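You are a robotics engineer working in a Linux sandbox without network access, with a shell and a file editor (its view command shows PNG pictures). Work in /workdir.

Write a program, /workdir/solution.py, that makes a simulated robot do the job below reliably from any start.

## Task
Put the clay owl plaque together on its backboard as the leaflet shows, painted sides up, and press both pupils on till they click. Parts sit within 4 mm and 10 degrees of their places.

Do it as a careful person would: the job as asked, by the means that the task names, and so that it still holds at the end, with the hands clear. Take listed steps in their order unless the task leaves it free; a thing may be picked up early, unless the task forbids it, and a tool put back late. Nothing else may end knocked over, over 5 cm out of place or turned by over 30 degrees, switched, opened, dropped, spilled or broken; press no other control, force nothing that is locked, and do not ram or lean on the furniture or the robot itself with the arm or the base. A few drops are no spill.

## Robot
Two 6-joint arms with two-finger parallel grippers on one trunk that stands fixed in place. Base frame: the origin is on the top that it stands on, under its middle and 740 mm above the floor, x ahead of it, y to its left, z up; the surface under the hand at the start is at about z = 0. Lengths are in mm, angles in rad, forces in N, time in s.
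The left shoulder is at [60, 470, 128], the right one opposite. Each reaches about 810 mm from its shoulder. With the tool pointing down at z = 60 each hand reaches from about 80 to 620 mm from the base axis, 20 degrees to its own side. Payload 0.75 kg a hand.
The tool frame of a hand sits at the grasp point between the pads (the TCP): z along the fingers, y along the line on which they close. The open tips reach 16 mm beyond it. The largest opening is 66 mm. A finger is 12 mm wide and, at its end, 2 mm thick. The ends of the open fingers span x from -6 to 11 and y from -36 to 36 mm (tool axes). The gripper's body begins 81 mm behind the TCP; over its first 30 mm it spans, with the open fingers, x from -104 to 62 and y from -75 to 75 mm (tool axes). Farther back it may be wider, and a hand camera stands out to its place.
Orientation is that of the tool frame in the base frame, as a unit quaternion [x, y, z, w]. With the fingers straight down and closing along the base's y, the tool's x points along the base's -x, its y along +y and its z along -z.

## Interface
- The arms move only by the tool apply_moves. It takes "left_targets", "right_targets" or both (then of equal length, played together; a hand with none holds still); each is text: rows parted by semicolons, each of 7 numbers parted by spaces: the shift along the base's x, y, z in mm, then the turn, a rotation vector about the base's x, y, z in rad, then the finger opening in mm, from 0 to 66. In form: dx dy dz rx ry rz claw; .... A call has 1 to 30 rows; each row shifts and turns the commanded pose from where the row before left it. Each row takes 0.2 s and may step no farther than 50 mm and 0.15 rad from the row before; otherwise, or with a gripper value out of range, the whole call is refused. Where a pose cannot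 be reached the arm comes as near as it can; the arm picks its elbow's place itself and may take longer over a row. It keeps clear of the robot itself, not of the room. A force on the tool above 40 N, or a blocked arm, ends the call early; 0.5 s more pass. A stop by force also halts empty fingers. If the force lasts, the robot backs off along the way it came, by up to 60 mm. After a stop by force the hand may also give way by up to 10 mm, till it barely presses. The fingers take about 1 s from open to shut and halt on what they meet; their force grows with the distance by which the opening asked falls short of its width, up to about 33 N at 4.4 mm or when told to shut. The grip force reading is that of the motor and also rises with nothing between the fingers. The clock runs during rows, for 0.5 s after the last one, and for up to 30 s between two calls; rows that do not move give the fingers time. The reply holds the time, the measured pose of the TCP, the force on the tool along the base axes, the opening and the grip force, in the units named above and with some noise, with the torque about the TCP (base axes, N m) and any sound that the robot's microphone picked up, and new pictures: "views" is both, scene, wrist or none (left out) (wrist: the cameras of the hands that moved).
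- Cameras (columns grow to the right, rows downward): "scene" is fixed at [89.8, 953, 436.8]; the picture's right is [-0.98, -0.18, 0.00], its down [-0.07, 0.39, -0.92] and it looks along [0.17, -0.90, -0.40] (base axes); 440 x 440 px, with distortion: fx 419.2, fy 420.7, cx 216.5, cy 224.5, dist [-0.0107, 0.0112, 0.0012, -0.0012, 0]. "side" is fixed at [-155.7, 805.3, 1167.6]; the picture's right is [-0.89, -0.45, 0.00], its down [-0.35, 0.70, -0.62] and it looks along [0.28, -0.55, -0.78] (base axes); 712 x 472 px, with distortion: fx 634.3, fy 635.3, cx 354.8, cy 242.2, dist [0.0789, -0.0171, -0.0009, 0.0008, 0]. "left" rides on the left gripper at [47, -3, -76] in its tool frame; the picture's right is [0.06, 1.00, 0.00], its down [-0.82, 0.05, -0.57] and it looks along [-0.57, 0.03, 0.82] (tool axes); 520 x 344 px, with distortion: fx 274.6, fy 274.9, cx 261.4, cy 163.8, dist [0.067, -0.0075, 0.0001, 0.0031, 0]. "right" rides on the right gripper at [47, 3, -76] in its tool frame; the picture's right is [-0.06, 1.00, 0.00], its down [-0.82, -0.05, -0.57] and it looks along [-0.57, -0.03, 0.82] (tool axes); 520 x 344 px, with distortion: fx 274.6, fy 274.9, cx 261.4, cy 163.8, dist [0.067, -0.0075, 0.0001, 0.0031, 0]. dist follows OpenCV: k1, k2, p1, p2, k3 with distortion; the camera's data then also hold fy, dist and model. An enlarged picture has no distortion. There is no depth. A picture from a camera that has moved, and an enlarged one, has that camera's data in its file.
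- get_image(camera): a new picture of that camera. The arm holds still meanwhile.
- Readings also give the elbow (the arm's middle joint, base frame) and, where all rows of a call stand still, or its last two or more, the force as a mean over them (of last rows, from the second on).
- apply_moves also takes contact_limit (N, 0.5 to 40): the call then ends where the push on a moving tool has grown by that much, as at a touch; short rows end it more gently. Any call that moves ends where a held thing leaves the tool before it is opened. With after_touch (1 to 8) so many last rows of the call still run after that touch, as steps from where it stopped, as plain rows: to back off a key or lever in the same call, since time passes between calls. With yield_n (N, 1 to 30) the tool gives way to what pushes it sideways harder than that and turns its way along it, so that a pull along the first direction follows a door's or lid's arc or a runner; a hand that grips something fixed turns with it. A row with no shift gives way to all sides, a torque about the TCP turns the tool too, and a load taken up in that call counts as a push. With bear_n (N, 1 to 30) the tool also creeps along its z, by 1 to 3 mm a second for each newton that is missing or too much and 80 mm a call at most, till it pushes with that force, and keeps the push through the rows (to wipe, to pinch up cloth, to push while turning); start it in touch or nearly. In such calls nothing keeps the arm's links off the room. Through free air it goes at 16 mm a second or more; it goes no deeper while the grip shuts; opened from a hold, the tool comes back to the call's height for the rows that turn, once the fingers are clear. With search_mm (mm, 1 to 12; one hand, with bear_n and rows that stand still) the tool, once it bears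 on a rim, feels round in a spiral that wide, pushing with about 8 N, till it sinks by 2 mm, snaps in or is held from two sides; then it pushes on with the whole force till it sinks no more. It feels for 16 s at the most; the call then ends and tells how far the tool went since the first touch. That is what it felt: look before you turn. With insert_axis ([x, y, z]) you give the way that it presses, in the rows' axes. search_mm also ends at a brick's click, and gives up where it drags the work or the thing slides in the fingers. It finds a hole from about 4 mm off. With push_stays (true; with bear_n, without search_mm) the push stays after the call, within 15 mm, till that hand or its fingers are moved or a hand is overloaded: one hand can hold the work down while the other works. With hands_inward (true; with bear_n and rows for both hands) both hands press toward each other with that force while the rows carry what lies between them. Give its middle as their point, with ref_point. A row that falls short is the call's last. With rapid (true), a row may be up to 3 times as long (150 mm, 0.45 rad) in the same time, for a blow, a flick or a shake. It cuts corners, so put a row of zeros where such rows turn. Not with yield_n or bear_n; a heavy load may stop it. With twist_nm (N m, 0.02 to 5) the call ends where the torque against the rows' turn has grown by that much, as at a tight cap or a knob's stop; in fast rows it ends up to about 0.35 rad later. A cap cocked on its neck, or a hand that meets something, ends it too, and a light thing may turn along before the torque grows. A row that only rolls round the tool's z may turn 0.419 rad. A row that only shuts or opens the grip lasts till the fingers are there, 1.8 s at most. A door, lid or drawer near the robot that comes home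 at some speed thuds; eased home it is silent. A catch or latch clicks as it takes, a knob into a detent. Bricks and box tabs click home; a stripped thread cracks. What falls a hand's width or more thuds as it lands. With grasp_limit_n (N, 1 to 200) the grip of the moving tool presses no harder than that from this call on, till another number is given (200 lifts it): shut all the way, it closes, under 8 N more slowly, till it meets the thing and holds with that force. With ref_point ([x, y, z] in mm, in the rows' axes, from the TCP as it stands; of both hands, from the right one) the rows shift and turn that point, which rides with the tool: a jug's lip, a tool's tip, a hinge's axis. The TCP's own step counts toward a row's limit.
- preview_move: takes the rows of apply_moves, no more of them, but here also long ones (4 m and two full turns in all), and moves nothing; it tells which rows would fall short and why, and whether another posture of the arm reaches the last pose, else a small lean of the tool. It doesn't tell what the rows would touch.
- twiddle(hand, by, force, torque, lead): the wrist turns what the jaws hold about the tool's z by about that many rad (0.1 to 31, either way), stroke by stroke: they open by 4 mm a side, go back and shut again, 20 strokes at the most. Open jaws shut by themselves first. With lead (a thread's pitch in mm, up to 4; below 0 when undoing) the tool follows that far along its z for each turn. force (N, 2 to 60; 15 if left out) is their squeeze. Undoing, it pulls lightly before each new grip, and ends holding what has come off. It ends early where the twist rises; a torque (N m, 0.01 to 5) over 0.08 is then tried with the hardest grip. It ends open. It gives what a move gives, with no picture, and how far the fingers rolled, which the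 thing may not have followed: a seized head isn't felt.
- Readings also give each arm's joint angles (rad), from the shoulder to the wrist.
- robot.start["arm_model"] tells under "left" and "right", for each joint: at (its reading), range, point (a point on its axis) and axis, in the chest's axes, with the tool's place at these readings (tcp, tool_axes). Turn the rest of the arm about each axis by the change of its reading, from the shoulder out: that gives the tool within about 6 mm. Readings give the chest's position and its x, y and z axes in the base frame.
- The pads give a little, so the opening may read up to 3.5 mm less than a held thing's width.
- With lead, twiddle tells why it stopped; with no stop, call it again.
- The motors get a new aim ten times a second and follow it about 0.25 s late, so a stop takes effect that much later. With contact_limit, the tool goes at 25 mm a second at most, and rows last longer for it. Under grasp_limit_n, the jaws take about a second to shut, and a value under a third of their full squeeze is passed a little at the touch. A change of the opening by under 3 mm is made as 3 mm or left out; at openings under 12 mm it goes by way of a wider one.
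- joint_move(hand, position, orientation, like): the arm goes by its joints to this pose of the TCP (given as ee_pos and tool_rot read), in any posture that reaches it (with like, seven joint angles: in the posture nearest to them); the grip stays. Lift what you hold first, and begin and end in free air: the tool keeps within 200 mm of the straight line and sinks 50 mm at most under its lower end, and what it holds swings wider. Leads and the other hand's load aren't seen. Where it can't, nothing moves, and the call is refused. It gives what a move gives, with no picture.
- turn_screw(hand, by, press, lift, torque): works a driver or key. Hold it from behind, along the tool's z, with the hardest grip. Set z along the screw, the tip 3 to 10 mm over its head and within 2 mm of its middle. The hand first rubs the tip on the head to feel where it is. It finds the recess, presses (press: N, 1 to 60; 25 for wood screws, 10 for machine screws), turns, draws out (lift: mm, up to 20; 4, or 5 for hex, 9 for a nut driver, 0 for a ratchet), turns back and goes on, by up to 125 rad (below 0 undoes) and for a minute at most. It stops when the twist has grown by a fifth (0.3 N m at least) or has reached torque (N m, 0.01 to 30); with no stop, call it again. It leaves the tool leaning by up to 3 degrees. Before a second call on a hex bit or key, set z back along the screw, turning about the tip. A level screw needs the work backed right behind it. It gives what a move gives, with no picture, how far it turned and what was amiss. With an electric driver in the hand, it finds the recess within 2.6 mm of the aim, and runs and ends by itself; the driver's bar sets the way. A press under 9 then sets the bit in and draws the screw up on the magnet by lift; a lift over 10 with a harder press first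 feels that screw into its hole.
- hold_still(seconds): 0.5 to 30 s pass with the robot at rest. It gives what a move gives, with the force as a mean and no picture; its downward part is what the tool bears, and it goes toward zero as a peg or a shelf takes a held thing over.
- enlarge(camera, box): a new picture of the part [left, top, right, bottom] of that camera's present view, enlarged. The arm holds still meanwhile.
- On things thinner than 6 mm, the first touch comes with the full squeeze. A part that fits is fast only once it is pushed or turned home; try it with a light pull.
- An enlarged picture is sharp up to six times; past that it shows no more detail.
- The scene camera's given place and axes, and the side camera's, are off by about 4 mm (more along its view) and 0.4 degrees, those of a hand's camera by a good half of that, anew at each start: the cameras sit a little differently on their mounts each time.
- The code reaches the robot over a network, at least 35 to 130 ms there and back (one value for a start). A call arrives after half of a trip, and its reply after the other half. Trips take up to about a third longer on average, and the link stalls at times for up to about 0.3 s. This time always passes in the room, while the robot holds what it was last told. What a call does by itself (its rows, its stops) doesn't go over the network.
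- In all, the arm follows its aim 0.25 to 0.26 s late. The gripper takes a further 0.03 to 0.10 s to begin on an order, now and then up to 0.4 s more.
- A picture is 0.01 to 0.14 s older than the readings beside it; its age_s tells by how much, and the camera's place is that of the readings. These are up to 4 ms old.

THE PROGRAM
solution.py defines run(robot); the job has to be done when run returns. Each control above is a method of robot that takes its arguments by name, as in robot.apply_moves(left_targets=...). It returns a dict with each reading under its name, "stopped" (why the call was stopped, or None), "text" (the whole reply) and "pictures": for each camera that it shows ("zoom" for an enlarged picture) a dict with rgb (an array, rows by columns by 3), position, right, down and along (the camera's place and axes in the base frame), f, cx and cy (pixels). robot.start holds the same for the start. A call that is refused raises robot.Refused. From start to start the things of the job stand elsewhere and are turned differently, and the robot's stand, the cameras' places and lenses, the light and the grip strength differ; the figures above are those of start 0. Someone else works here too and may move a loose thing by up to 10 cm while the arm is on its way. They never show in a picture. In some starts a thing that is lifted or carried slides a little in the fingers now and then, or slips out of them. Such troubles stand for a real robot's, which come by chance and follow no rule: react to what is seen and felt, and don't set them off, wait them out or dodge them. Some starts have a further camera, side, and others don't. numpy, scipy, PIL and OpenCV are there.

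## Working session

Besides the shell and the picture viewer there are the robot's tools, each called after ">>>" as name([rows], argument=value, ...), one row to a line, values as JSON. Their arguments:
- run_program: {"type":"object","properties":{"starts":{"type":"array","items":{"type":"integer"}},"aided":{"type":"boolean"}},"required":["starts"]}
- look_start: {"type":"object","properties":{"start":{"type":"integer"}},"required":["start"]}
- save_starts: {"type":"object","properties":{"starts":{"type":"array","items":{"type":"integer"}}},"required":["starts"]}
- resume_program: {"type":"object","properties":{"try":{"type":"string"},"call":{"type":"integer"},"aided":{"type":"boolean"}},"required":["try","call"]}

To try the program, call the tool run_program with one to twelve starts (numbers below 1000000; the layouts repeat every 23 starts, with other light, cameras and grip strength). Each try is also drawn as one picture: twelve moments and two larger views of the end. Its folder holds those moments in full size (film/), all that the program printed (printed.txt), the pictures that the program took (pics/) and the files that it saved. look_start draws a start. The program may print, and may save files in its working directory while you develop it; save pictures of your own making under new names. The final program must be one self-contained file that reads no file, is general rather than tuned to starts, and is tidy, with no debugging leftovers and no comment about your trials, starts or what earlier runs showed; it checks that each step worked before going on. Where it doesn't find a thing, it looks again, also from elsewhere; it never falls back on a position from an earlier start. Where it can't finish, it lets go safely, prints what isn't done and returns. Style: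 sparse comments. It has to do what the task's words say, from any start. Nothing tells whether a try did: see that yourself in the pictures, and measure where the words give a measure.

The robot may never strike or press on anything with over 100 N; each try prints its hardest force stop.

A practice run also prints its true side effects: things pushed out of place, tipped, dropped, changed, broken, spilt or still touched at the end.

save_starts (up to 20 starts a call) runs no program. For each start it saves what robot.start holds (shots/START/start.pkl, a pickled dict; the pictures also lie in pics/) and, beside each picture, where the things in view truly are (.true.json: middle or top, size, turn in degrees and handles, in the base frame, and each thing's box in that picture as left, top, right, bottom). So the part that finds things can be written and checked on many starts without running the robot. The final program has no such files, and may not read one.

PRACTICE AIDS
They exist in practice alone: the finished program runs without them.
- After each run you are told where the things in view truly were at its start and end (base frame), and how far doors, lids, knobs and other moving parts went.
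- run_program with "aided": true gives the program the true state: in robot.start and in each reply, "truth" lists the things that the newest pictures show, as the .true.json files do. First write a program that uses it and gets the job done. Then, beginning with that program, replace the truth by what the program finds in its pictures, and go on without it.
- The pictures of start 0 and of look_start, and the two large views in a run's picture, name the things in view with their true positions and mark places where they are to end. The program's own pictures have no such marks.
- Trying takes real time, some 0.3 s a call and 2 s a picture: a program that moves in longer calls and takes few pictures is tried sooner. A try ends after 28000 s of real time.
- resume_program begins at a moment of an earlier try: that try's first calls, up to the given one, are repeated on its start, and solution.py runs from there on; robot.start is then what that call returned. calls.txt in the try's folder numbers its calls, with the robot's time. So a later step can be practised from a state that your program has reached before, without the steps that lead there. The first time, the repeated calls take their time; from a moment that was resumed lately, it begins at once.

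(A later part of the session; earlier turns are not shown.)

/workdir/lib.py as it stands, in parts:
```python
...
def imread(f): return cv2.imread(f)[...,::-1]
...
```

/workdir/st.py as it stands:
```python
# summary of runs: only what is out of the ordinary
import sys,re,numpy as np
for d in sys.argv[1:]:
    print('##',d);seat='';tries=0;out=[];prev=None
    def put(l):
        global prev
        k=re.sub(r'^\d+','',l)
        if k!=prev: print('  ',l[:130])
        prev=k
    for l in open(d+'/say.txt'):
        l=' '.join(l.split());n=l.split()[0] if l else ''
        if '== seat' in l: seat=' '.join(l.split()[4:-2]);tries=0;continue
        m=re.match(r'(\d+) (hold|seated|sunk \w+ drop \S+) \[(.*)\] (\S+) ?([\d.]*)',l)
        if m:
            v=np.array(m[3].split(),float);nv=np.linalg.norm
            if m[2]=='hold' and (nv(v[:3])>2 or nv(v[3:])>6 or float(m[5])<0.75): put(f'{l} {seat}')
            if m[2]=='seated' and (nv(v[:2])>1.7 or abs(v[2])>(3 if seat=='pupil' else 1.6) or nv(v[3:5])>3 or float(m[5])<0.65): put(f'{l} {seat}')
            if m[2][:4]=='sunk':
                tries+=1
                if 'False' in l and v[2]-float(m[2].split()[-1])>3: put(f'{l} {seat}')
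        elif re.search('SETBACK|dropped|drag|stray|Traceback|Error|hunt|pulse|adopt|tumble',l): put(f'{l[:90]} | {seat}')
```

>>> run_program(starts=[108,116,117,118,119,120,121,122,123,124,125,126])

```text
start 108: the program ran to its end; ended at 1356 s after 811 calls; force stops 0; side effects: none; picture: runs/049_start108/film.png
truly, at the start (base frame, mm): plaque backboard middle [365.0, -62.0, 26.0], turned 89.0 degrees; long breast piece middle [279.0, 106.0, 5.0], turned -99.0 degrees; medium breast piece middle [556.0, 256.0, 5.0], turned 142.0 degrees; short breast piece middle [369.0, -476.0, 5.0], turned -76.0 degrees; long left wing middle [205.0, 265.0, 5.0], turned -107.0 degrees; medium left wing middle [87.0, 132.0, 5.0], turned 44.0 degrees; short left wing middle [193.0, 392.0, 5.0], turned 0.0 degrees; long right wing middle [133.0, 16.0, 5.0], turned -1.0 degrees; medium right wing middle [366.0, -266.0, 5.0], turned -138.0 degrees; short right wing middle [484.0, -416.0, 5.0], turned -94.0 degrees; owl head middle [409.0, 166.0, 5.0], turned -98.0 degrees; owl face middle [235.0, -260.0, 10.0], turned -25.0 degrees; owl beak middle [184.0, -43.0, 7.0], turned -153.0 degrees; eye ring middle [184.0, -156.0, 5.0], turned 42.0 degrees; eye ring middle [530.0, -492.0, 5.0], turned 89.0 degrees; clay branch middle [400.0, 396.0, 10.0], turned 28.0 degrees
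truly, at the end (base frame, mm): plaque backboard middle [364.0, -61.0, 26.0], turned 89.0 degrees; long breast piece middle [384.0, -61.0, 19.0], turned 89.0 degrees; medium breast piece middle [365.0, -61.0, 29.0], turned 89.0 degrees; short breast piece middle [346.0, -61.0, 39.0], turned 89.0 degrees; long left wing middle [374.0, -114.0, 19.0], turned 88.0 degrees; medium left wing middle [358.0, -114.0, 29.0], turned 89.0 degrees; short left wing middle [345.0, -113.0, 39.0], turned 90.0 degrees; long right wing middle [374.0, -7.0, 19.0], turned 93.0 degrees; medium right wing middle [360.0, -8.0, 29.0], turned 91.0 degrees; short right wing middle [345.0, -8.0, 39.0], turned 89.0 degrees; owl head middle [279.0, -60.0, 19.0], turned 90.0 degrees; owl face middle [289.0, -61.0, 34.0], turned 89.0 degrees; owl beak middle [304.0, -61.0, 41.0], turned 89.0 degrees; eye ring middle [286.0, -36.0, 39.0], turned 132.0 degrees; eye ring middle [285.0, -85.0, 39.0], turned 175.0 degrees; clay branch middle [459.0, -62.0, 24.0], turned 89.0 degrees
The owl is put together and both pupils have clicked.

start 116: the program ran to its end; ended at 1128 s after 669 calls; force stops 0; side effects: none; picture: runs/049_start116/film.png
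truly, at the start (base frame, mm): plaque backboard middle [335.0, -10.0, 26.0], turned -90.0 degrees; long breast piece middle [244.0, 157.0, 5.0], turned -94.0 degrees; medium breast piece middle [509.0, 222.0, 5.0], turned -177.0 degrees; short breast piece middle [524.0, -423.0, 5.0], turned 39.0 degrees; long left wing middle [269.0, 381.0, 5.0], turned 26.0 degrees; medium left wing middle [288.0, 251.0, 5.0], turned -168.0 degrees; short left wing middle [145.0, -84.0, 5.0], turned 0.0 degrees; long right wing middle [232.0, -171.0, 5.0], turned -91.0 degrees; medium right wing middle [368.0, -167.0, 5.0], turned -78.0 degrees; short right wing middle [159.0, -277.0, 5.0], turned 15.0 degrees; owl head middle [544.0, 367.0, 5.0], turned -135.0 degrees; owl face middle [446.0, -299.0, 10.0], turned -32.0 degrees; owl beak middle [241.0, -325.0, 7.0], turned -72.0 degrees; eye ring middle [298.0, -235.0, 5.0], turned -22.0 degrees; eye ring middle [336.0, -375.0, 5.0], turned 161.0 degrees; clay branch middle [392.0, 334.0, 10.0], turned -97.0 degrees
truly, at the end (base frame, mm): plaque backboard middle [335.0, -9.0, 26.0], turned -90.0 degrees; long breast piece middle [315.0, -12.0, 19.0], turned -87.0 degrees; medium breast piece middle [334.0, -9.0, 29.0], turned -90.0 degrees; short breast piece middle [354.0, -9.0, 39.0], turned -89.0 degrees; long left wing middle [324.0, 45.0, 19.0], turned -93.0 degrees; medium left wing middle [340.0, 44.0, 29.0], turned -93.0 degrees; short left wing middle [354.0, 43.0, 39.0], turned -90.0 degrees; long right wing middle [325.0, -62.0, 19.0], turned -90.0 degrees; medium right wing middle [340.0, -62.0, 29.0], turned -86.0 degrees; short right wing middle [354.0, -62.0, 39.0], turned -90.0 degrees; owl head middle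 [419.0, -9.0, 19.0], turned -90.0 degrees; owl face middle [409.0, -9.0, 34.0], turned -90.0 degrees; owl beak middle [395.0, -9.0, 41.0], turned -90.0 degrees; eye ring middle [413.0, -34.0, 39.0], turned -124.0 degrees; eye ring middle [413.0, 15.0, 39.0], turned 56.0 degrees; clay branch middle [240.0, -10.0, 24.0], turned -90.0 degrees
The owl is put together and both pupils have clicked.

start 117: the program ran to its end; ended at 1296 s after 772 calls; force stops 0; side effects: none; picture: runs/049_start117/film.png
truly, at the start (base frame, mm): plaque backboard middle [340.0, -53.0, 26.0], turned -89.0 degrees; long breast piece middle [229.0, 133.0, 5.0], turned -89.0 degrees; medium breast piece middle [473.0, 126.0, 5.0], turned 85.0 degrees; short breast piece middle [402.0, -513.0, 5.0], turned -85.0 degrees; long left wing middle [330.0, 435.0, 5.0], turned 120.0 degrees; medium left wing middle [161.0, 252.0, 5.0], turned 122.0 degrees; short left wing middle [359.0, 103.0, 5.0], turned 117.0 degrees; long right wing middle [306.0, -189.0, 5.0], turned -90.0 degrees; medium right wing middle [98.0, -243.0, 5.0], turned 125.0 degrees; short right wing middle [298.0, -384.0, 5.0], turned 149.0 degrees; owl head middle [508.0, 355.0, 5.0], turned -101.0 degrees; owl face middle [465.0, -426.0, 10.0], turned -9.0 degrees; owl beak middle [105.0, -36.0, 7.0], turned -39.0 degrees; eye ring middle [168.0, -337.0, 5.0], turned 74.0 degrees; eye ring middle [430.0, -210.0, 5.0], turned 79.0 degrees; clay branch middle [377.0, 246.0, 10.0], turned -91.0 degrees
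truly, at the end (base frame, mm): plaque backboard middle [339.0, -53.0, 26.0], turned -89.0 degrees; long breast piece middle [320.0, -54.0, 19.0], turned -88.0 degrees; medium breast piece middle [339.0, -53.0, 29.0], turned -90.0 degrees; short breast piece middle [357.0, -53.0, 39.0], turned -90.0 degrees; long left wing middle [329.0, 1.0, 19.0], turned -93.0 degrees; medium left wing middle [344.0, 0.0, 29.0], turned -90.0 degrees; short left wing middle [358.0, 0.0, 39.0], turned -89.0 degrees; long right wing middle [330.0, -105.0, 19.0], turned -89.0 degrees; medium right wing middle [345.0, -105.0, 29.0], turned -88.0 degrees; short right wing middle [359.0, -104.0, 39.0], turned -89.0 degrees; owl head middle [425.0, -52.0, 19.0], turned -89.0 degrees; owl face middle [414.0, -53.0, 34.0], turned -89.0 degrees; owl beak middle [399.0, -53.0, 41.0], turned -95.0 degrees; eye ring middle [418.0, -28.0, 39.0], turned -105.0 degrees; eye ring middle [418.0, -76.0, 39.0], turned 62.0 degrees; clay branch middle [246.0, -55.0, 24.0], turned -89.0 degrees
The owl is put together and both pupils have clicked.

start 118: the program ran to its end; ended at 1385 s after 793 calls; force stops 0; side effects: none; picture: runs/049_start118/film.png
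truly, at the start (base frame, mm): plaque backboard middle [399.0, 44.0, 26.0], turned -95.0 degrees; long breast piece middle [162.0, 78.0, 5.0], turned -93.0 degrees; medium breast piece middle [467.0, 256.0, 5.0], turned -1.0 degrees; short breast piece middle [548.0, -268.0, 5.0], turned -174.0 degrees; long left wing middle [116.0, 210.0, 5.0], turned 164.0 degrees; medium left wing middle [222.0, 404.0, 5.0], turned -174.0 degrees; short left wing middle [236.0, 253.0, 5.0], turned -50.0 degrees; long right wing middle [360.0, -142.0, 5.0], turned -15.0 degrees; medium right wing middle [173.0, -16.0, 5.0], turned 11.0 degrees; short right wing middle [143.0, -300.0, 5.0], turned -73.0 degrees; owl head middle [496.0, 377.0, 5.0], turned -17.0 degrees; owl face middle [462.0, -169.0, 10.0], turned 130.0 degrees; owl beak middle [276.0, -150.0, 7.0], turned -180.0 degrees; eye ring middle [340.0, -266.0, 5.0], turned 94.0 degrees; eye ring middle [338.0, -317.0, 5.0], turned -76.0 degrees; clay branch middle [376.0, 355.0, 10.0], turned -88.0 degrees
truly, at the end (base frame, mm): plaque backboard middle [400.0, 45.0, 26.0], turned -95.0 degrees; long breast piece middle [380.0, 48.0, 19.0], turned -97.0 degrees; medium breast piece middle [400.0, 45.0, 29.0], turned -96.0 degrees; short breast piece middle [418.0, 43.0, 39.0], turned -96.0 degrees; long left wing middle [395.0, 99.0, 19.0], turned -99.0 degrees; medium left wing middle [410.0, 97.0, 29.0], turned -97.0 degrees; short left wing middle [423.0, 94.0, 39.0], turned -95.0 degrees; long right wing middle [385.0, -8.0, 19.0], turned -91.0 degrees; medium right wing middle [400.0, -9.0, 29.0], turned -91.0 degrees; short right wing middle [414.0, -8.0, 39.0], turned -95.0 degrees; owl head middle [484.0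, 36.0, 19.0], turned -95.0 degrees; owl face middle [475.0, 37.0, 34.0], turned -96.0 degrees; owl beak middle [460.0, 39.0, 41.0], turned -96.0 degrees; eye ring middle [476.0, 13.0, 39.0], turned -20.0 degrees; eye ring middle [481.0, 62.0, 39.0], turned -37.0 degrees; clay branch middle [306.0, 53.0, 24.0], turned -95.0 degrees
The owl is put together and both pupils have clicked.

start 119: the program ran to its end; ended at 1321 s after 774 calls; force stops 0; side effects: none; picture: runs/049_start119/film.png
truly, at the start (base frame, mm): plaque backboard middle [340.0, 41.0, 26.0], turned 90.0 degrees; long breast piece middle [219.0, 213.0, 5.0], turned -111.0 degrees; medium breast piece middle [417.0, 195.0, 5.0], turned -79.0 degrees; short breast piece middle [301.0, -146.0, 5.0], turned 78.0 degrees; long left wing middle [222.0, 465.0, 5.0], turned -79.0 degrees; medium left wing middle [258.0, 347.0, 5.0], turned -88.0 degrees; short left wing middle [75.0, 320.0, 5.0], turned -167.0 degrees; long right wing middle [76.0, -208.0, 5.0], turned 78.0 degrees; medium right wing middle [159.0, -111.0, 5.0], turned 78.0 degrees; short right wing middle [124.0, -288.0, 5.0], turned -131.0 degrees; owl head middle [529.0, 348.0, 5.0], turned -47.0 degrees; owl face middle [370.0, -234.0, 10.0], turned -173.0 degrees; owl beak middle [318.0, -347.0, 7.0], turned -67.0 degrees; eye ring middle [210.0, -299.0, 5.0], turned -75.0 degrees; eye ring middle [236.0, -161.0, 5.0], turned -99.0 degrees; clay branch middle [379.0, 368.0, 10.0], turned -83.0 degrees
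truly, at the end (base frame, mm): plaque backboard middle [339.0, 42.0, 26.0], turned 90.0 degrees; long breast piece middle [359.0, 43.0, 19.0], turned 91.0 degrees; medium breast piece middle [340.0, 42.0, 29.0], turned 90.0 degrees; short breast piece middle [321.0, 42.0, 39.0], turned 90.0 degrees; long left wing middle [349.0, -12.0, 19.0], turned 86.0 degrees; medium left wing middle [334.0, -11.0, 29.0], turned 87.0 degrees; short left wing middle [321.0, -10.0, 39.0], turned 90.0 degrees; long right wing middle [349.0, 96.0, 19.0], turned 93.0 degrees; medium right wing middle [335.0, 95.0, 29.0], turned 91.0 degrees; short right wing middle [321.0, 95.0, 39.0], turned 90.0 degrees; owl head middle [254.0, 43.0, 19.0], turned 90.0 degrees; owl face middle [264.0, 43.0, 34.0], turned 91.0 degrees; owl beak middle [279.0, 43.0, 41.0], turned 90.0 degrees; eye ring middle [260.0, 19.0, 39.0], turned -76.0 degrees; eye ring middle [261.0, 67.0, 39.0], turned 174.0 degrees; clay branch middle [434.0, 42.0, 24.0], turned 90.0 degrees
The owl is put together and both pupils have clicked.

start 120: the program ran to its end; ended at 1222 s after 739 calls; force stops 2, the hardest at 49 N; side effects: none; picture: runs/049_start120/film.png
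truly, at the start (base frame, mm): plaque backboard middle [330.0, -49.0, 26.0], turned -88.0 degrees; long breast piece middle [278.0, 97.0, 5.0], turned -90.0 degrees; medium breast piece middle [421.0, 105.0, 5.0], turned -89.0 degrees; short breast piece middle [466.0, -205.0, 5.0], turned 59.0 degrees; long left wing middle [261.0, 355.0, 5.0], turned -57.0 degrees; medium left wing middle [305.0, 216.0, 5.0], turned -16.0 degrees; short left wing middle [99.0, 0.0, 5.0], turned -54.0 degrees; long right wing middle [266.0, -216.0, 5.0], turned -88.0 degrees; medium right wing middle [326.0, -395.0, 5.0], turned 124.0 degrees; short right wing middle [222.0, -368.0, 5.0], turned -67.0 degrees; owl head middle [513.0, 310.0, 5.0], turned -33.0 degrees; owl face middle [634.0, -401.0, 10.0], turned 126.0 degrees; owl beak middle [366.0, -202.0, 7.0], turned -165.0 degrees; eye ring middle [419.0, -400.0, 5.0], turned 122.0 degrees; eye ring middle [315.0, -479.0, 5.0], turned -21.0 degrees; clay branch middle [395.0, 245.0, 10.0], turned -90.0 degrees
truly, at the end (base frame, mm): plaque backboard middle [330.0, -49.0, 26.0], turned -88.0 degrees; long breast piece middle [310.0, -52.0, 19.0], turned -86.0 degrees; medium breast piece middle [329.0, -49.0, 29.0], turned -88.0 degrees; short breast piece middle [348.0, -49.0, 39.0], turned -88.0 degrees; long left wing middle [318.0, 4.0, 19.0], turned -91.0 degrees; medium left wing middle [333.0, 4.0, 29.0], turned -92.0 degrees; short left wing middle [347.0, 4.0, 39.0], turned -88.0 degrees; long right wing middle [322.0, -103.0, 19.0], turned -85.0 degrees; medium right wing middle [336.0, -102.0, 29.0], turned -86.0 degrees; short right wing middle [350.0, -101.0, 39.0], turned -88.0 degrees; owl head middle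 [414.0, -46.0, 19.0], turned -88.0 degrees; owl face middle [406.0, -46.0, 34.0], turned -88.0 degrees; owl beak middle [391.0, -46.0, 41.0], turned -88.0 degrees; eye ring middle [409.0, -71.0, 39.0], turned 122.0 degrees; eye ring middle [407.0, -23.0, 39.0], turned 29.0 degrees; clay branch middle [235.0, -52.0, 24.0], turned -88.0 degrees
The owl is put together and both pupils have clicked.

start 121: the program ran to its end; ended at 1274 s after 744 calls; force stops 0; side effects: none; picture: runs/049_start121/film.png
truly, at the start (base frame, mm): plaque backboard middle [327.0, 28.0, 26.0], turned -91.0 degrees; long breast piece middle [310.0, 231.0, 5.0], turned -74.0 degrees; medium breast piece middle [456.0, 201.0, 5.0], turned 107.0 degrees; short breast piece middle [432.0, -124.0, 5.0], turned 178.0 degrees; long left wing middle [132.0, 238.0, 5.0], turned 25.0 degrees; medium left wing middle [352.0, 354.0, 5.0], turned 120.0 degrees; short left wing middle [226.0, 324.0, 5.0], turned 88.0 degrees; long right wing middle [268.0, -110.0, 5.0], turned -90.0 degrees; medium right wing middle [302.0, -231.0, 5.0], turned 95.0 degrees; short right wing middle [461.0, -228.0, 5.0], turned 83.0 degrees; owl head middle [456.0, 337.0, 5.0], turned 89.0 degrees; owl face middle [565.0, -175.0, 10.0], turned -28.0 degrees; owl beak middle [124.0, -48.0, 7.0], turned -150.0 degrees; eye ring middle [167.0, -313.0, 5.0], turned -57.0 degrees; eye ring middle [242.0, -427.0, 5.0], turned -4.0 degrees; clay branch middle [276.0, 474.0, 10.0], turned 19.0 degrees
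truly, at the end (base frame, mm): plaque backboard middle [327.0, 29.0, 26.0], turned -91.0 degrees; long breast piece middle [307.0, 28.0, 19.0], turned -90.0 degrees; medium breast piece middle [326.0, 28.0, 29.0], turned -91.0 degrees; short breast piece middle [345.0, 28.0, 39.0], turned -91.0 degrees; long left wing middle [318.0, 83.0, 19.0], turned -95.0 degrees; medium left wing middle [333.0, 81.0, 29.0], turned -92.0 degrees; short left wing middle [347.0, 81.0, 39.0], turned -92.0 degrees; long right wing middle [316.0, -24.0, 19.0], turned -89.0 degrees; medium right wing middle [330.0, -24.0, 29.0], turned -90.0 degrees; short right wing middle [345.0, -24.0, 39.0], turned -91.0 degrees; owl head middle [411.0, 27.0, 19.0], turned -91.0 degrees; owl face middle [402.0, 27.0, 34.0], turned -91.0 degrees; owl beak middle [387.0, 27.0, 41.0], turned -90.0 degrees; eye ring middle [405.0, 3.0, 39.0], turned -149.0 degrees; eye ring middle [406.0, 51.0, 39.0], turned 118.0 degrees; clay branch middle [232.0, 30.0, 24.0], turned -91.0 degrees
The owl is put together and both pupils have clicked.

start 122: the program ran to its end; ended at 1227 s after 705 calls; force stops 0; side effects: none; picture: runs/049_start122/film.png
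truly, at the start (base frame, mm): plaque backboard middle [285.0, -60.0, 26.0], turned -90.0 degrees; long breast piece middle [206.0, 106.0, 5.0], turned -85.0 degrees; medium breast piece middle [363.0, 106.0, 5.0], turned -93.0 degrees; short breast piece middle [327.0, -284.0, 5.0], turned -166.0 degrees; long left wing middle [115.0, 213.0, 5.0], turned -20.0 degrees; medium left wing middle [316.0, 403.0, 5.0], turned -146.0 degrees; short left wing middle [244.0, 203.0, 5.0], turned 14.0 degrees; long right wing middle [461.0, 54.0, 5.0], turned 176.0 degrees; medium right wing middle [234.0, -268.0, 5.0], turned 40.0 degrees; short right wing middle [414.0, -263.0, 5.0], turned -87.0 degrees; owl head middle [498.0, 273.0, 5.0], turned 132.0 degrees; owl face middle [239.0, -556.0, 10.0], turned 56.0 degrees; owl beak middle [97.0, -23.0, 7.0], turned 2.0 degrees; eye ring middle [281.0, -384.0, 5.0], turned 116.0 degrees; eye ring middle [205.0, -432.0, 5.0], turned 56.0 degrees; clay branch middle [344.0, 247.0, 10.0], turned -87.0 degrees
truly, at the end (base frame, mm): plaque backboard middle [285.0, -60.0, 26.0], turned -90.0 degrees; long breast piece middle [265.0, -59.0, 19.0], turned -91.0 degrees; medium breast piece middle [284.0, -60.0, 29.0], turned -90.0 degrees; short breast piece middle [303.0, -60.0, 39.0], turned -90.0 degrees; long left wing middle [276.0, -6.0, 19.0], turned -94.0 degrees; medium left wing middle [291.0, -6.0, 29.0], turned -94.0 degrees; short left wing middle [304.0, -7.0, 39.0], turned -90.0 degrees; long right wing middle [275.0, -114.0, 19.0], turned -86.0 degrees; medium right wing middle [291.0, -113.0, 29.0], turned -87.0 degrees; short right wing middle [304.0, -112.0, 39.0], turned -89.0 degrees; owl head middle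 [370.0, -60.0, 19.0], turned -90.0 degrees; owl face middle [360.0, -60.0, 34.0], turned -90.0 degrees; owl beak middle [344.0, -60.0, 41.0], turned -88.0 degrees; eye ring middle [364.0, -84.0, 39.0], turned 25.0 degrees; eye ring middle [364.0, -36.0, 39.0], turned -29.0 degrees; clay branch middle [191.0, -59.0, 24.0], turned -90.0 degrees
The owl is put together and both pupils have clicked.

start 123: the program ran to its end; ended at 1169 s after 674 calls; force stops 0; side effects: none; picture: runs/049_start123/film.png
truly, at the start (base frame, mm): plaque backboard middle [335.0, -60.0, 26.0], turned -90.0 degrees; long breast piece middle [255.0, 104.0, 5.0], turned -87.0 degrees; medium breast piece middle [392.0, 125.0, 5.0], turned -104.0 degrees; short breast piece middle [392.0, -236.0, 5.0], turned -88.0 degrees; long left wing middle [185.0, 325.0, 5.0], turned -3.0 degrees; medium left wing middle [71.0, 173.0, 5.0], turned 170.0 degrees; short left wing middle [264.0, 173.0, 5.0], turned -84.0 degrees; long right wing middle [512.0, -475.0, 5.0], turned 32.0 degrees; medium right wing middle [134.0, -118.0, 5.0], turned -112.0 degrees; short right wing middle [401.0, -380.0, 5.0], turned 118.0 degrees; owl head middle [573.0, 225.0, 5.0], turned 10.0 degrees; owl face middle [539.0, -345.0, 10.0], turned 118.0 degrees; owl beak middle [347.0, -301.0, 7.0], turned -88.0 degrees; eye ring middle [385.0, -513.0, 5.0], turned -177.0 degrees; eye ring middle [69.0, -183.0, 5.0], turned 88.0 degrees; clay branch middle [382.0, 293.0, 10.0], turned 21.0 degrees
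truly, at the end (base frame, mm): plaque backboard middle [335.0, -60.0, 26.0], turned -90.0 degrees; long breast piece middle [316.0, -62.0, 19.0], turned -88.0 degrees; medium breast piece middle [335.0, -61.0, 29.0], turned -89.0 degrees; short breast piece middle [353.0, -60.0, 39.0], turned -91.0 degrees; long left wing middle [326.0, -7.0, 19.0], turned -93.0 degrees; medium left wing middle [341.0, -7.0, 29.0], turned -93.0 degrees; short left wing middle [354.0, -8.0, 39.0], turned -91.0 degrees; long right wing middle [325.0, -114.0, 19.0], turned -87.0 degrees; medium right wing middle [340.0, -113.0, 29.0], turned -87.0 degrees; short right wing middle [354.0, -113.0, 39.0], turned -90.0 degrees; owl head middle [420.0, -61.0, 19.0], turned -90.0 degrees; owl face middle [411.0, -61.0, 34.0], turned -91.0 degrees; owl beak middle [395.0, -61.0, 41.0], turned -91.0 degrees; eye ring middle [414.0, -36.0, 39.0], turned -129.0 degrees; eye ring middle [414.0, -85.0, 39.0], turned 1.0 degrees; clay branch middle [241.0, -61.0, 24.0], turned -90.0 degrees
The owl is put together and both pupils have clicked.

start 124: the program ran to its end; ended at 1259 s after 712 calls; force stops 1, the hardest at 40 N; side effects: none; picture: runs/049_start124/film.png
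truly, at the start (base frame, mm): plaque backboard middle [336.0, 45.0, 26.0], turned -88.0 degrees; long breast piece middle [279.0, 205.0, 5.0], turned -88.0 degrees; medium breast piece middle [412.0, 199.0, 5.0], turned -89.0 degrees; short breast piece middle [321.0, -325.0, 5.0], turned -16.0 degrees; long left wing middle [305.0, 429.0, 5.0], turned -165.0 degrees; medium left wing middle [299.0, 301.0, 5.0], turned 54.0 degrees; short left wing middle [115.0, 279.0, 5.0], turned 50.0 degrees; long right wing middle [241.0, -285.0, 5.0], turned -179.0 degrees; medium right wing middle [254.0, -95.0, 5.0], turned -94.0 degrees; short right wing middle [546.0, -301.0, 5.0], turned -42.0 degrees; owl head middle [568.0, 353.0, 5.0], turned 54.0 degrees; owl face middle [373.0, -135.0, 10.0], turned 0.0 degrees; owl beak middle [146.0, -60.0, 7.0], turned 42.0 degrees; eye ring middle [517.0, -423.0, 5.0], turned -95.0 degrees; eye ring middle [114.0, -135.0, 5.0], turned -114.0 degrees; clay branch middle [414.0, 345.0, 10.0], turned -83.0 degrees
truly, at the end (base frame, mm): plaque backboard middle [336.0, 45.0, 26.0], turned -88.0 degrees; long breast piece middle [316.0, 44.0, 19.0], turned -87.0 degrees; medium breast piece middle [336.0, 45.0, 29.0], turned -88.0 degrees; short breast piece middle [355.0, 46.0, 39.0], turned -88.0 degrees; long left wing middle [325.0, 99.0, 19.0], turned -92.0 degrees; medium left wing middle [340.0, 98.0, 29.0], turned -91.0 degrees; short left wing middle [354.0, 97.0, 39.0], turned -88.0 degrees; long right wing middle [328.0, -9.0, 19.0], turned -85.0 degrees; medium right wing middle [343.0, -7.0, 29.0], turned -88.0 degrees; short right wing middle [356.0, -7.0, 39.0], turned -88.0 degrees; owl head middle [421.0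, 47.0, 19.0], turned -88.0 degrees; owl face middle [412.0, 47.0, 34.0], turned -88.0 degrees; owl beak middle [397.0, 47.0, 41.0], turned -88.0 degrees; eye ring middle [415.0, 71.0, 39.0], turned -35.0 degrees; eye ring middle [415.0, 23.0, 39.0], turned -126.0 degrees; clay branch middle [242.0, 41.0, 24.0], turned -88.0 degrees
The owl is put together and both pupils have clicked.

start 125: the program ran to its end; ended at 1440 s after 825 calls; force stops 2, the hardest at 46 N; side effects: none; picture: runs/049_start125/film.png
truly, at the start (base frame, mm): plaque backboard middle [345.0, -13.0, 26.0], turned -95.0 degrees; long breast piece middle [53.0, 176.0, 5.0], turned -144.0 degrees; medium breast piece middle [329.0, 157.0, 5.0], turned -91.0 degrees; short breast piece middle [467.0, -486.0, 5.0], turned -6.0 degrees; long left wing middle [122.0, 322.0, 5.0], turned -93.0 degrees; medium left wing middle [182.0, 173.0, 5.0], turned 0.0 degrees; short left wing middle [238.0, 424.0, 5.0], turned 126.0 degrees; long right wing middle [107.0, -210.0, 5.0], turned 90.0 degrees; medium right wing middle [160.0, -358.0, 5.0], turned -95.0 degrees; short right wing middle [309.0, -459.0, 5.0], turned 16.0 degrees; owl head middle [472.0, 304.0, 5.0], turned 95.0 degrees; owl face middle [461.0, -254.0, 10.0], turned -109.0 degrees; owl beak middle [518.0, -154.0, 7.0], turned -158.0 degrees; eye ring middle [302.0, -329.0, 5.0], turned 35.0 degrees; eye ring middle [455.0, -161.0, 5.0], turned 61.0 degrees; clay branch middle [360.0, 347.0, 10.0], turned -76.0 degrees
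truly, at the end (base frame, mm): plaque backboard middle [345.0, -12.0, 26.0], turned -95.0 degrees; long breast piece middle [325.0, -11.0, 19.0], turned -94.0 degrees; medium breast piece middle [344.0, -11.0, 29.0], turned -97.0 degrees; short breast piece middle [363.0, -14.0, 39.0], turned -96.0 degrees; long left wing middle [340.0, 43.0, 19.0], turned -99.0 degrees; medium left wing middle [355.0, 41.0, 29.0], turned -99.0 degrees; short left wing middle [368.0, 39.0, 39.0], turned -95.0 degrees; long right wing middle [330.0, -65.0, 19.0], turned -92.0 degrees; medium right wing middle [345.0, -65.0, 29.0], turned -92.0 degrees; short right wing middle [358.0, -66.0, 39.0], turned -95.0 degrees; owl head middle [429.0, -19.0, 19.0], turned -95.0 degrees; owl face middle [420.0, -18.0, 34.0], turned -96.0 degrees; owl beak middle [405.0, -17.0, 41.0], turned -96.0 degrees; eye ring middle [425.0, 5.0, 39.0], turned 97.0 degrees; eye ring middle [420.0, -43.0, 39.0], turned 131.0 degrees; clay branch middle [251.0, -3.0, 24.0], turned -95.0 degrees
The owl is put together and both pupils have clicked.

start 126: the program ran to its end; ended at 1244 s after 741 calls; force stops 0; side effects: none; picture: runs/049_start126/film.png
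truly, at the start (base frame, mm): plaque backboard middle [307.0, -56.0, 26.0], turned -88.0 degrees; long breast piece middle [278.0, 97.0, 5.0], turned -90.0 degrees; medium breast piece middle [416.0, 98.0, 5.0], turned -86.0 degrees; short breast piece middle [347.0, -237.0, 5.0], turned -87.0 degrees; long left wing middle [116.0, 284.0, 5.0], turned 45.0 degrees; medium left wing middle [138.0, 110.0, 5.0], turned 36.0 degrees; short left wing middle [244.0, 175.0, 5.0], turned -2.0 degrees; long right wing middle [170.0, -232.0, 5.0], turned -120.0 degrees; medium right wing middle [215.0, -447.0, 5.0], turned -178.0 degrees; short right wing middle [198.0, -342.0, 5.0], turned 62.0 degrees; owl head middle [555.0, 296.0, 5.0], turned 173.0 degrees; owl face middle [457.0, -326.0, 10.0], turned -89.0 degrees; owl beak middle [500.0, -239.0, 7.0], turned 2.0 degrees; eye ring middle [402.0, -424.0, 5.0], turned -143.0 degrees; eye ring middle [591.0, -383.0, 5.0], turned 103.0 degrees; clay branch middle [319.0, 251.0, 10.0], turned -176.0 degrees
truly, at the end (base frame, mm): plaque backboard middle [308.0, -54.0, 26.0], turned -88.0 degrees; long breast piece middle [288.0, -55.0, 19.0], turned -88.0 degrees; medium breast piece middle [307.0, -54.0, 29.0], turned -90.0 degrees; short breast piece middle [326.0, -53.0, 39.0], turned -88.0 degrees; long left wing middle [296.0, -1.0, 19.0], turned -92.0 degrees; medium left wing middle [311.0, -2.0, 29.0], turned -90.0 degrees; short left wing middle [325.0, -1.0, 39.0], turned -88.0 degrees; long right wing middle [299.0, -107.0, 19.0], turned -88.0 degrees; medium right wing middle [315.0, -106.0, 29.0], turned -86.0 degrees; short right wing middle [328.0, -106.0, 39.0], turned -88.0 degrees; owl head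 middle [392.0, -52.0, 19.0], turned -89.0 degrees; owl face middle [383.0, -52.0, 34.0], turned -88.0 degrees; owl beak middle [367.0, -52.0, 41.0], turned -88.0 degrees; eye ring middle [387.0, -76.0, 39.0], turned 136.0 degrees; eye ring middle [385.0, -28.0, 39.0], turned 120.0 degrees; clay branch middle [213.0, -58.0, 24.0], turned -88.0 degrees
The owl is put together and both pupils have clicked.
```

```bash
cd /workdir && python3 st.py runs/049_start* | grep -v " hold \| seated " | cut -c1-125; for s in 120 125; do grep -B4 -A12 "SETBACK stopped" runs/049_start$s/say.txt | grep "dome\|SETBACK" | cut -c1-100; done
```

```text
## runs/049_start108
   150 SETBACK stopped in row 6 (left hand): the held thing left the tool; the commanded pose | long breast piece
   151 dropped long breast piece [300. 104. 27.] | long breast piece
   153 hunt long breast piece [276. 108.] | long breast piece
   225 SETBACK the fingers have landed on something | branch
   484 drag short left wing 2.337092322559176 [ 17.04159022 -30.57096993 0. ] 0.2486672814585 | short left wing
## runs/049_start116
   100 SETBACK it has moved | long breast piece
## runs/049_start117
   121 SETBACK stopped in row 13 (left hand): the held thing left the tool; the commanded pos | long breast piece
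   122 dropped long breast piece [313. -21. 85.] | long breast piece
   124 hunt long breast piece [306. -21.] | long breast piece
   128 stray? [282. 51.] 12 22 [0. 0.4 0.9] 148 1.0 [0. 2.] [(np.float64(8.6), 0.89), (np.flo | long breast piece
   207 SETBACK stopped in row 13 (left hand): the held thing left the tool; the commanded pos | head
   208 dropped head [479. 243. 76.] | head
   210 hunt head [482. 211.] | head
   236 sunk False drop 8.4 [ 0.9 -0.6 35.4 -0.7 -0.2 -0.1] 14.65 head
   464 sunk False drop 0.0 [ 2.3 1.9 27.9 0.6 -0.6 -0.3] 16.57 face
## runs/049_start118
   100 SETBACK it isn't where it was | long breast piece
   509 sunk False drop 0.0 [ 0.6 1.4 7.4 0.9 -0.1 0.3] 14.67 short breast piece
   520 sunk False drop 0.0 [ 1.3 0.8 8.8 0.3 0.1 -0.4] 12.37 short breast piece
   611 SETBACK held like this, it can't be set on | eye ring
   721 SETBACK held like this, it can't be set on | pupil
## runs/049_start119
   351 SETBACK it lies otherwise than planned for | foot
## runs/049_start120
   39 SETBACK it isn't where it was | long left wing
   566 sunk False drop 0.0 [-0.1 0.3 3.1 0.1 0.1 0.1] 11.44 eye ring
   706 SETBACK stopped in row 3 (right hand): the force on the tool passed its limit at 40 N  | pupil
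   727 SETBACK stopped in row 4 (right hand): the force on the tool passed its limit at 49 N  | pupil
## runs/049_start121
   345 SETBACK it lies otherwise than planned for | foot
   357 SETBACK the hand won't settle over it | foot
## runs/049_start122
   454 SETBACK it isn't where it was | short right wing
## runs/049_start123
## runs/049_start124
   439 SETBACK the fingers have landed on something | short right wing
   647 SETBACK stopped in row 3 (left hand): the force on the tool passed its limit at 40 N ( | pupil
## runs/049_start125
   44 SETBACK it isn't where it was | long left wing
   61 SETBACK stopped in row 6 (left hand): the held thing left the tool; the commanded pose  | long left wing
   62 dropped long left wing [180. 256. 34.] | long left wing
   64 hunt long left wing [174. 257.] | long left wing
   155 SETBACK stopped in row 7 (left hand): the held thing left the tool; the commanded pose | long breast piece
   156 dropped long breast piece [ 65. 169. 70.] | long breast piece
   158 hunt long breast piece [ 60. 175.] | long breast piece
   267 SETBACK stopped in row 6 (left hand): the held thing left the tool; the commanded pose | medium left wing
   268 dropped medium left wing [179. 175. 39.] | medium left wing
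   270 hunt medium left wing [179. 174.] | medium left wing
   405 SETBACK it lies otherwise than planned for | foot
   540 SETBACK stopped in row 23 (right hand): the held thing left the tool; the commanded po | short breast piece
   541 dropped short breast piece [362. -23. 84.] | short breast piece
   543 hunt short breast piece [363. -17.] | short breast piece
   547 stray? [357. -19.] 43 1 [0. 0. 1.] 100 0.98 [0. 1.13] [(np.float64(6.4), 0.83), (np.fl | short breast piece
   583 SETBACK the fingers have landed on something | beak
   797 SETBACK stopped in row 3 (left hand): the force on the tool passed its limit at 40 N ( | pupil
   813 SETBACK stopped in row 3 (left hand): the force on the tool passed its limit at 46 N ( | pupil
## runs/049_start126
   237 drag medium right wing 3.8573251637235773 [ 48.51080934 -25.91720234 0. ] 0.2486672814 | medium right wing
   566 sunk False drop 0.0 [ 0.8 0.7 16. 0.3 0.3 -0. ] 15.43 eye ring
   577 sunk False drop 0.0 [ 0.5 0.6 15.5 -0.3 0.2 0.1] 13.46 eye ring
702   dome [-1.3 -0.3 -1.6] [3.69, 5.81, 16.25] 7.1
703   dome [-1.2 -0.3 -1.8] [5.19, 7.8, 21.6] 7.1
704   dome [-1.2 -0.3 -1.9] [9.8, 14.77, 27.97] 7.1
705   dome [-1.2 -0.3 -1.9] [10.11, 13.79, 30.14] 7.1
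706   SETBACK stopped in row 3 (right hand): the force on the tool passed its limit at 40 N (the rea
725   dome [ 0.3 -0.1 -1.4] [0.69, 1.76, 9.56] 6.8
726   dome [ 0.4 -0.1 -1.6] [1.36, 1.66, 12.68] 6.8
727   SETBACK stopped in row 4 (right hand): the force on the tool passed its limit at 49 N (the rea
61   SETBACK stopped in row 6 (left hand): the held thing left the tool; the commanded pose is now t
155   SETBACK stopped in row 7 (left hand): the held thing left the tool; the commanded pose is now 
267   SETBACK stopped in row 6 (left hand): the held thing left the tool; the commanded pose is now 
540   SETBACK stopped in row 23 (right hand): the held thing left the tool; the commanded pose is no
793   dome [-0.5  1.3  0.4] [8.88, -10.7, 13.88] 6.0
794   dome [-0.6  1.4  0.3] [0.94, -2.42, 15.21] 6.0
795   dome [-0.6  1.4  0.1] [8.89, -11.64, 22.56] 6.0
796   dome [-0.6  1.5  0.1] [9.0, -11.86, 26.35] 6.0
797   SETBACK stopped in row 3 (left hand): the force on the tool passed its limit at 40 N (the read
812   dome [ 0.7 -0.3  0.4] [13.43, -17.69, 15.13] 7.2
813   SETBACK stopped in row 3 (left hand): the force on the tool passed its limit at 46 N (the read
```

```bash
cd /workdir && cat endv.py && cat > endv1.py <<'E'
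import sys,glob,cv2,numpy as np
ims=[]
for d in sys.argv[1:]:
    fs=sorted(f for f in glob.glob(d+'/pics/*.png') if 'left' in f or 'right' in f)[-3:]
    def score(f):
        im=cv2.imread(f).astype(float);b,g,r=im.transpose(2,0,1);return ((r>b*1.9)&(g>b*1.8)&(g>0.85*r)).sum()
    im=cv2.resize(cv2.imread(max(fs,key=score))[:,60:460],None,fx=.8,fy=.8,interpolation=cv2.INTER_AREA)
    cv2.putText(im,d.split('start')[-1],(3,16),0,.55,(0,255,255),1);ims.append(im)
n=6
while len(ims)%n: ims.append(ims[0]*0)
cv2.imwrite('tmp/a.png',np.vstack([np.hstack(ims[i:i+n]) for i in range(0,len(ims),n)]))
E
python3 endv1.py runs/048_start* runs/049_start* && cp -r src old/src_049 && python3 final.py && diff old/final_044.py solution.py; wc -l solution.py
```

```text
import sys,glob,cv2,numpy as np
sys.path.insert(0,'/workdir/src');from mont import mont
ims=[]
for d in sys.argv[1:]:
    fs=sorted(glob.glob(d+'/pics/*.png'),key=lambda f:int(f.split('/')[-1].split('_')[0]))[-3:]
    for f in fs:
        im=cv2.imread(f)[...,::-1];im=(255*(im/255)**.75).astype('u1').copy();cv2.putText(im,d.split('/')[-1],(4,14),0,.5,(255,255,0));ims.append(im)
mont(ims,'tmp/a.png',3)
2044 lines; long: []
unused defs []
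unused attrs set()
unused globals set()
undefined set()
856,858c856,861
<         tips = Body(fingertips(arm.opening), np.eye(4), spread(3, 3, 0.3, 0.3), carried=True)
<         fit(picture, Body(None, arm.tool), [tips], np.eye(1), (8, 4, 2.5, 2), 16)
<         if tips.seen(0.75):
---
>         model, doubt = fingertips(arm.opening), spread(3, 3, 0.3, 0.3)
>         tries = [Body(model, pose(d * arm.lens[:3, 2]), doubt, carried=True) for d in (0, -4, 4, -8, 8, -12, 12)]
>         for tips in tries:
>             fit(picture, Body(None, arm.tool), [tips], np.eye(1), (8, 4, 2.5, 2), 16)
>         tips = max(tries, key=lambda b: b.support)
>         if tips.seen(0.82):
1221a1225,1233
> def cheapest(options, costs, extra, bound):
>     """The least sum of an option's cost and its extra, or else the bound, and that option's index."""
>     best = None
>     for i in np.argsort(costs):
>         if costs[i] < bound and (total := costs[i] + extra(options[i])) < bound:
>             bound, best = total, i
>     return bound, best
> 
> 
1294c1306
<             first, second = np.argsort(take)[:8], np.argsort(seat + [g.effort for g in options])[:8]
---
>             onward = seat + [g.effort for g in options]
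1296,1300c1308,1311
<                 there = [(take[j] + self.setting(options[j].arm, options[j].hold, 0, S, None), j) for j in first]
<                 if min(there)[0] + 8 < cost:
<                     total = 8 + min(there)[0] + min(self.taking(options[j], S, None)[0] + seat[j] for j in second)
<                     if total < cost:
<                         cost, i, spot = total, min(there)[1], S
---
>                 first, j = cheapest(options, 8 + take, lambda g: self.setting(g.arm, g.hold, 0, S, None), cost)
>                 total, _ = cheapest(options, first + onward, lambda g: self.taking(g, S, None)[0] - g.effort, cost)
>                 if total < cost:
>                     cost, i, spot = total, j, S
2043 solution.py
```

View /workdir/tmp/a.png

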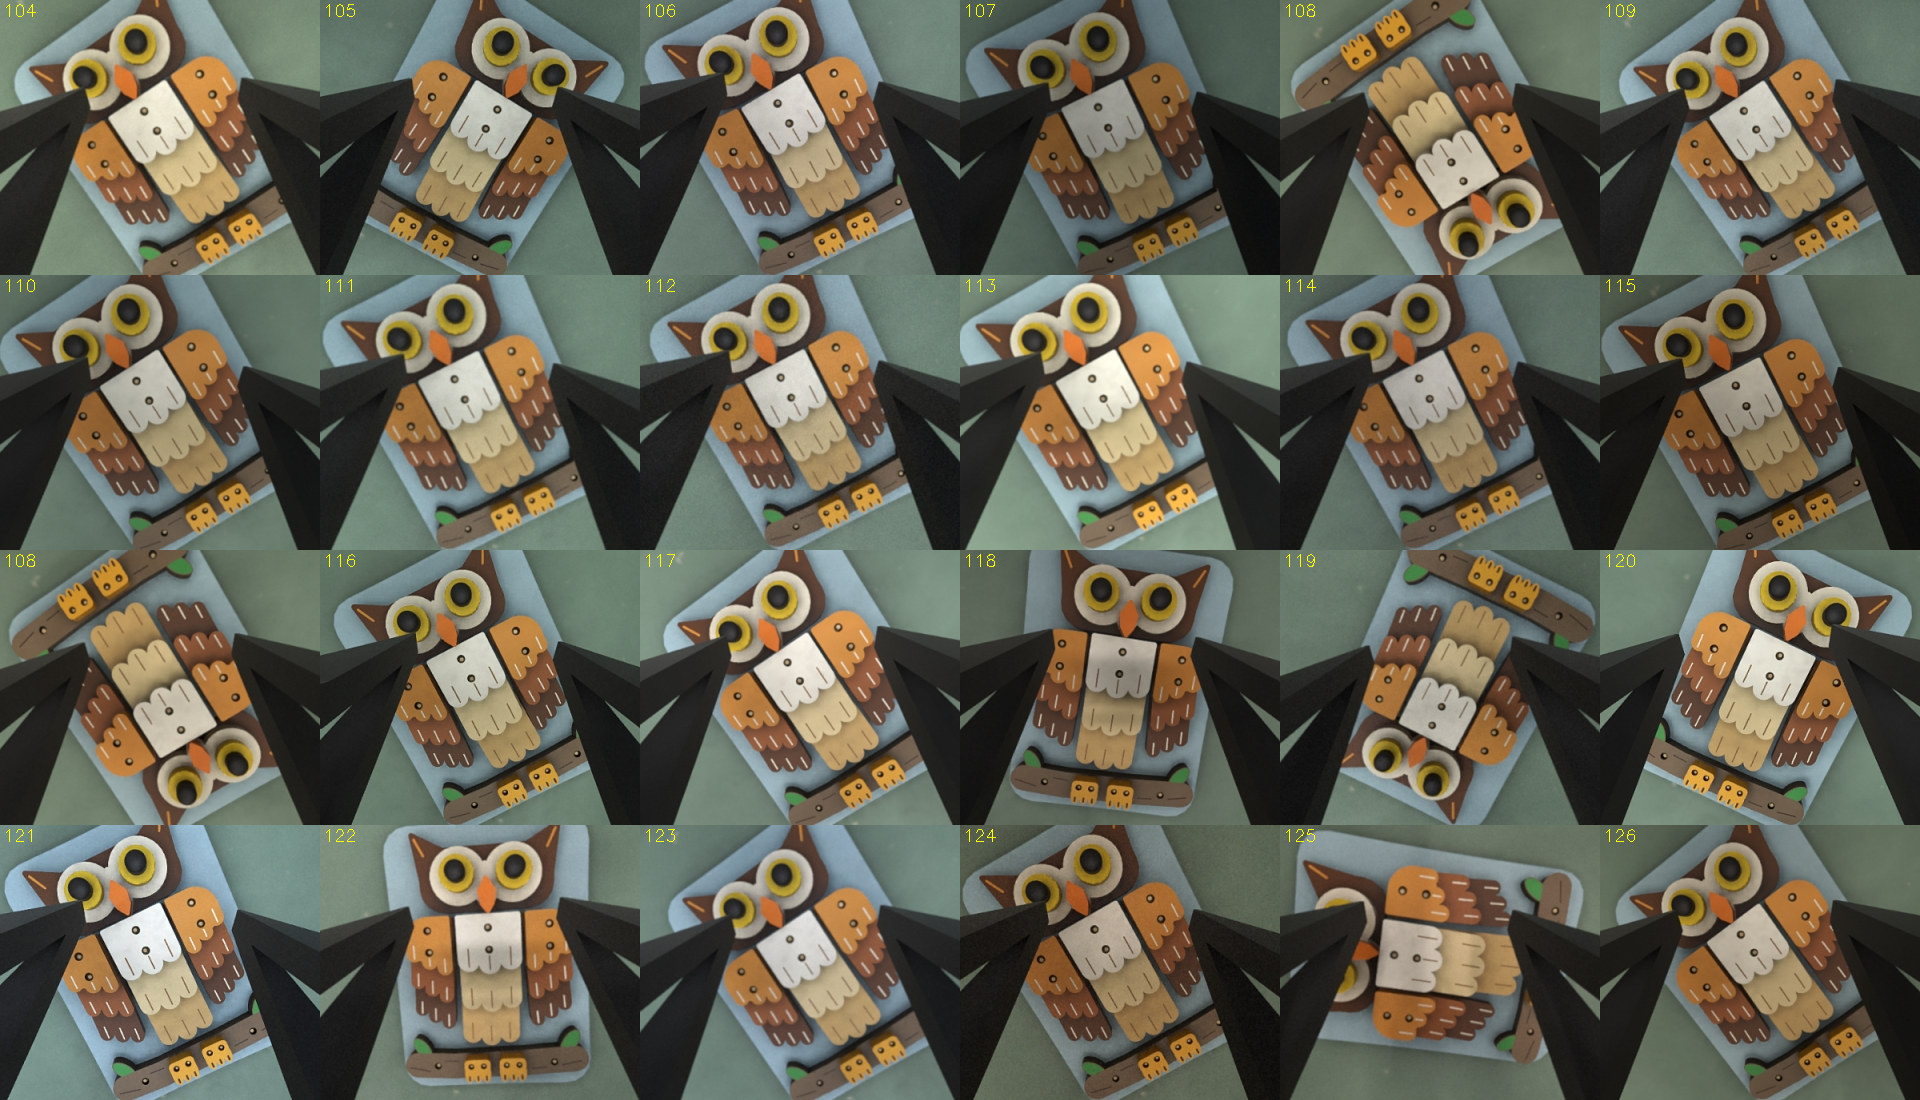

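```bash
cd /workdir && cp solution.py old/final_050.py && md5sum solution.py && grep -n "open(\|pickle\|say(\|traceback\|print(" solution.py
```

```text
4d4549d3f831a11b42d31f70920482b2  solution.py
2041:            print("Stopped at", error)
2043:    print("Not done: " + ", ".join(left) if left else "The owl is put together and both pupils have clicked.")
```

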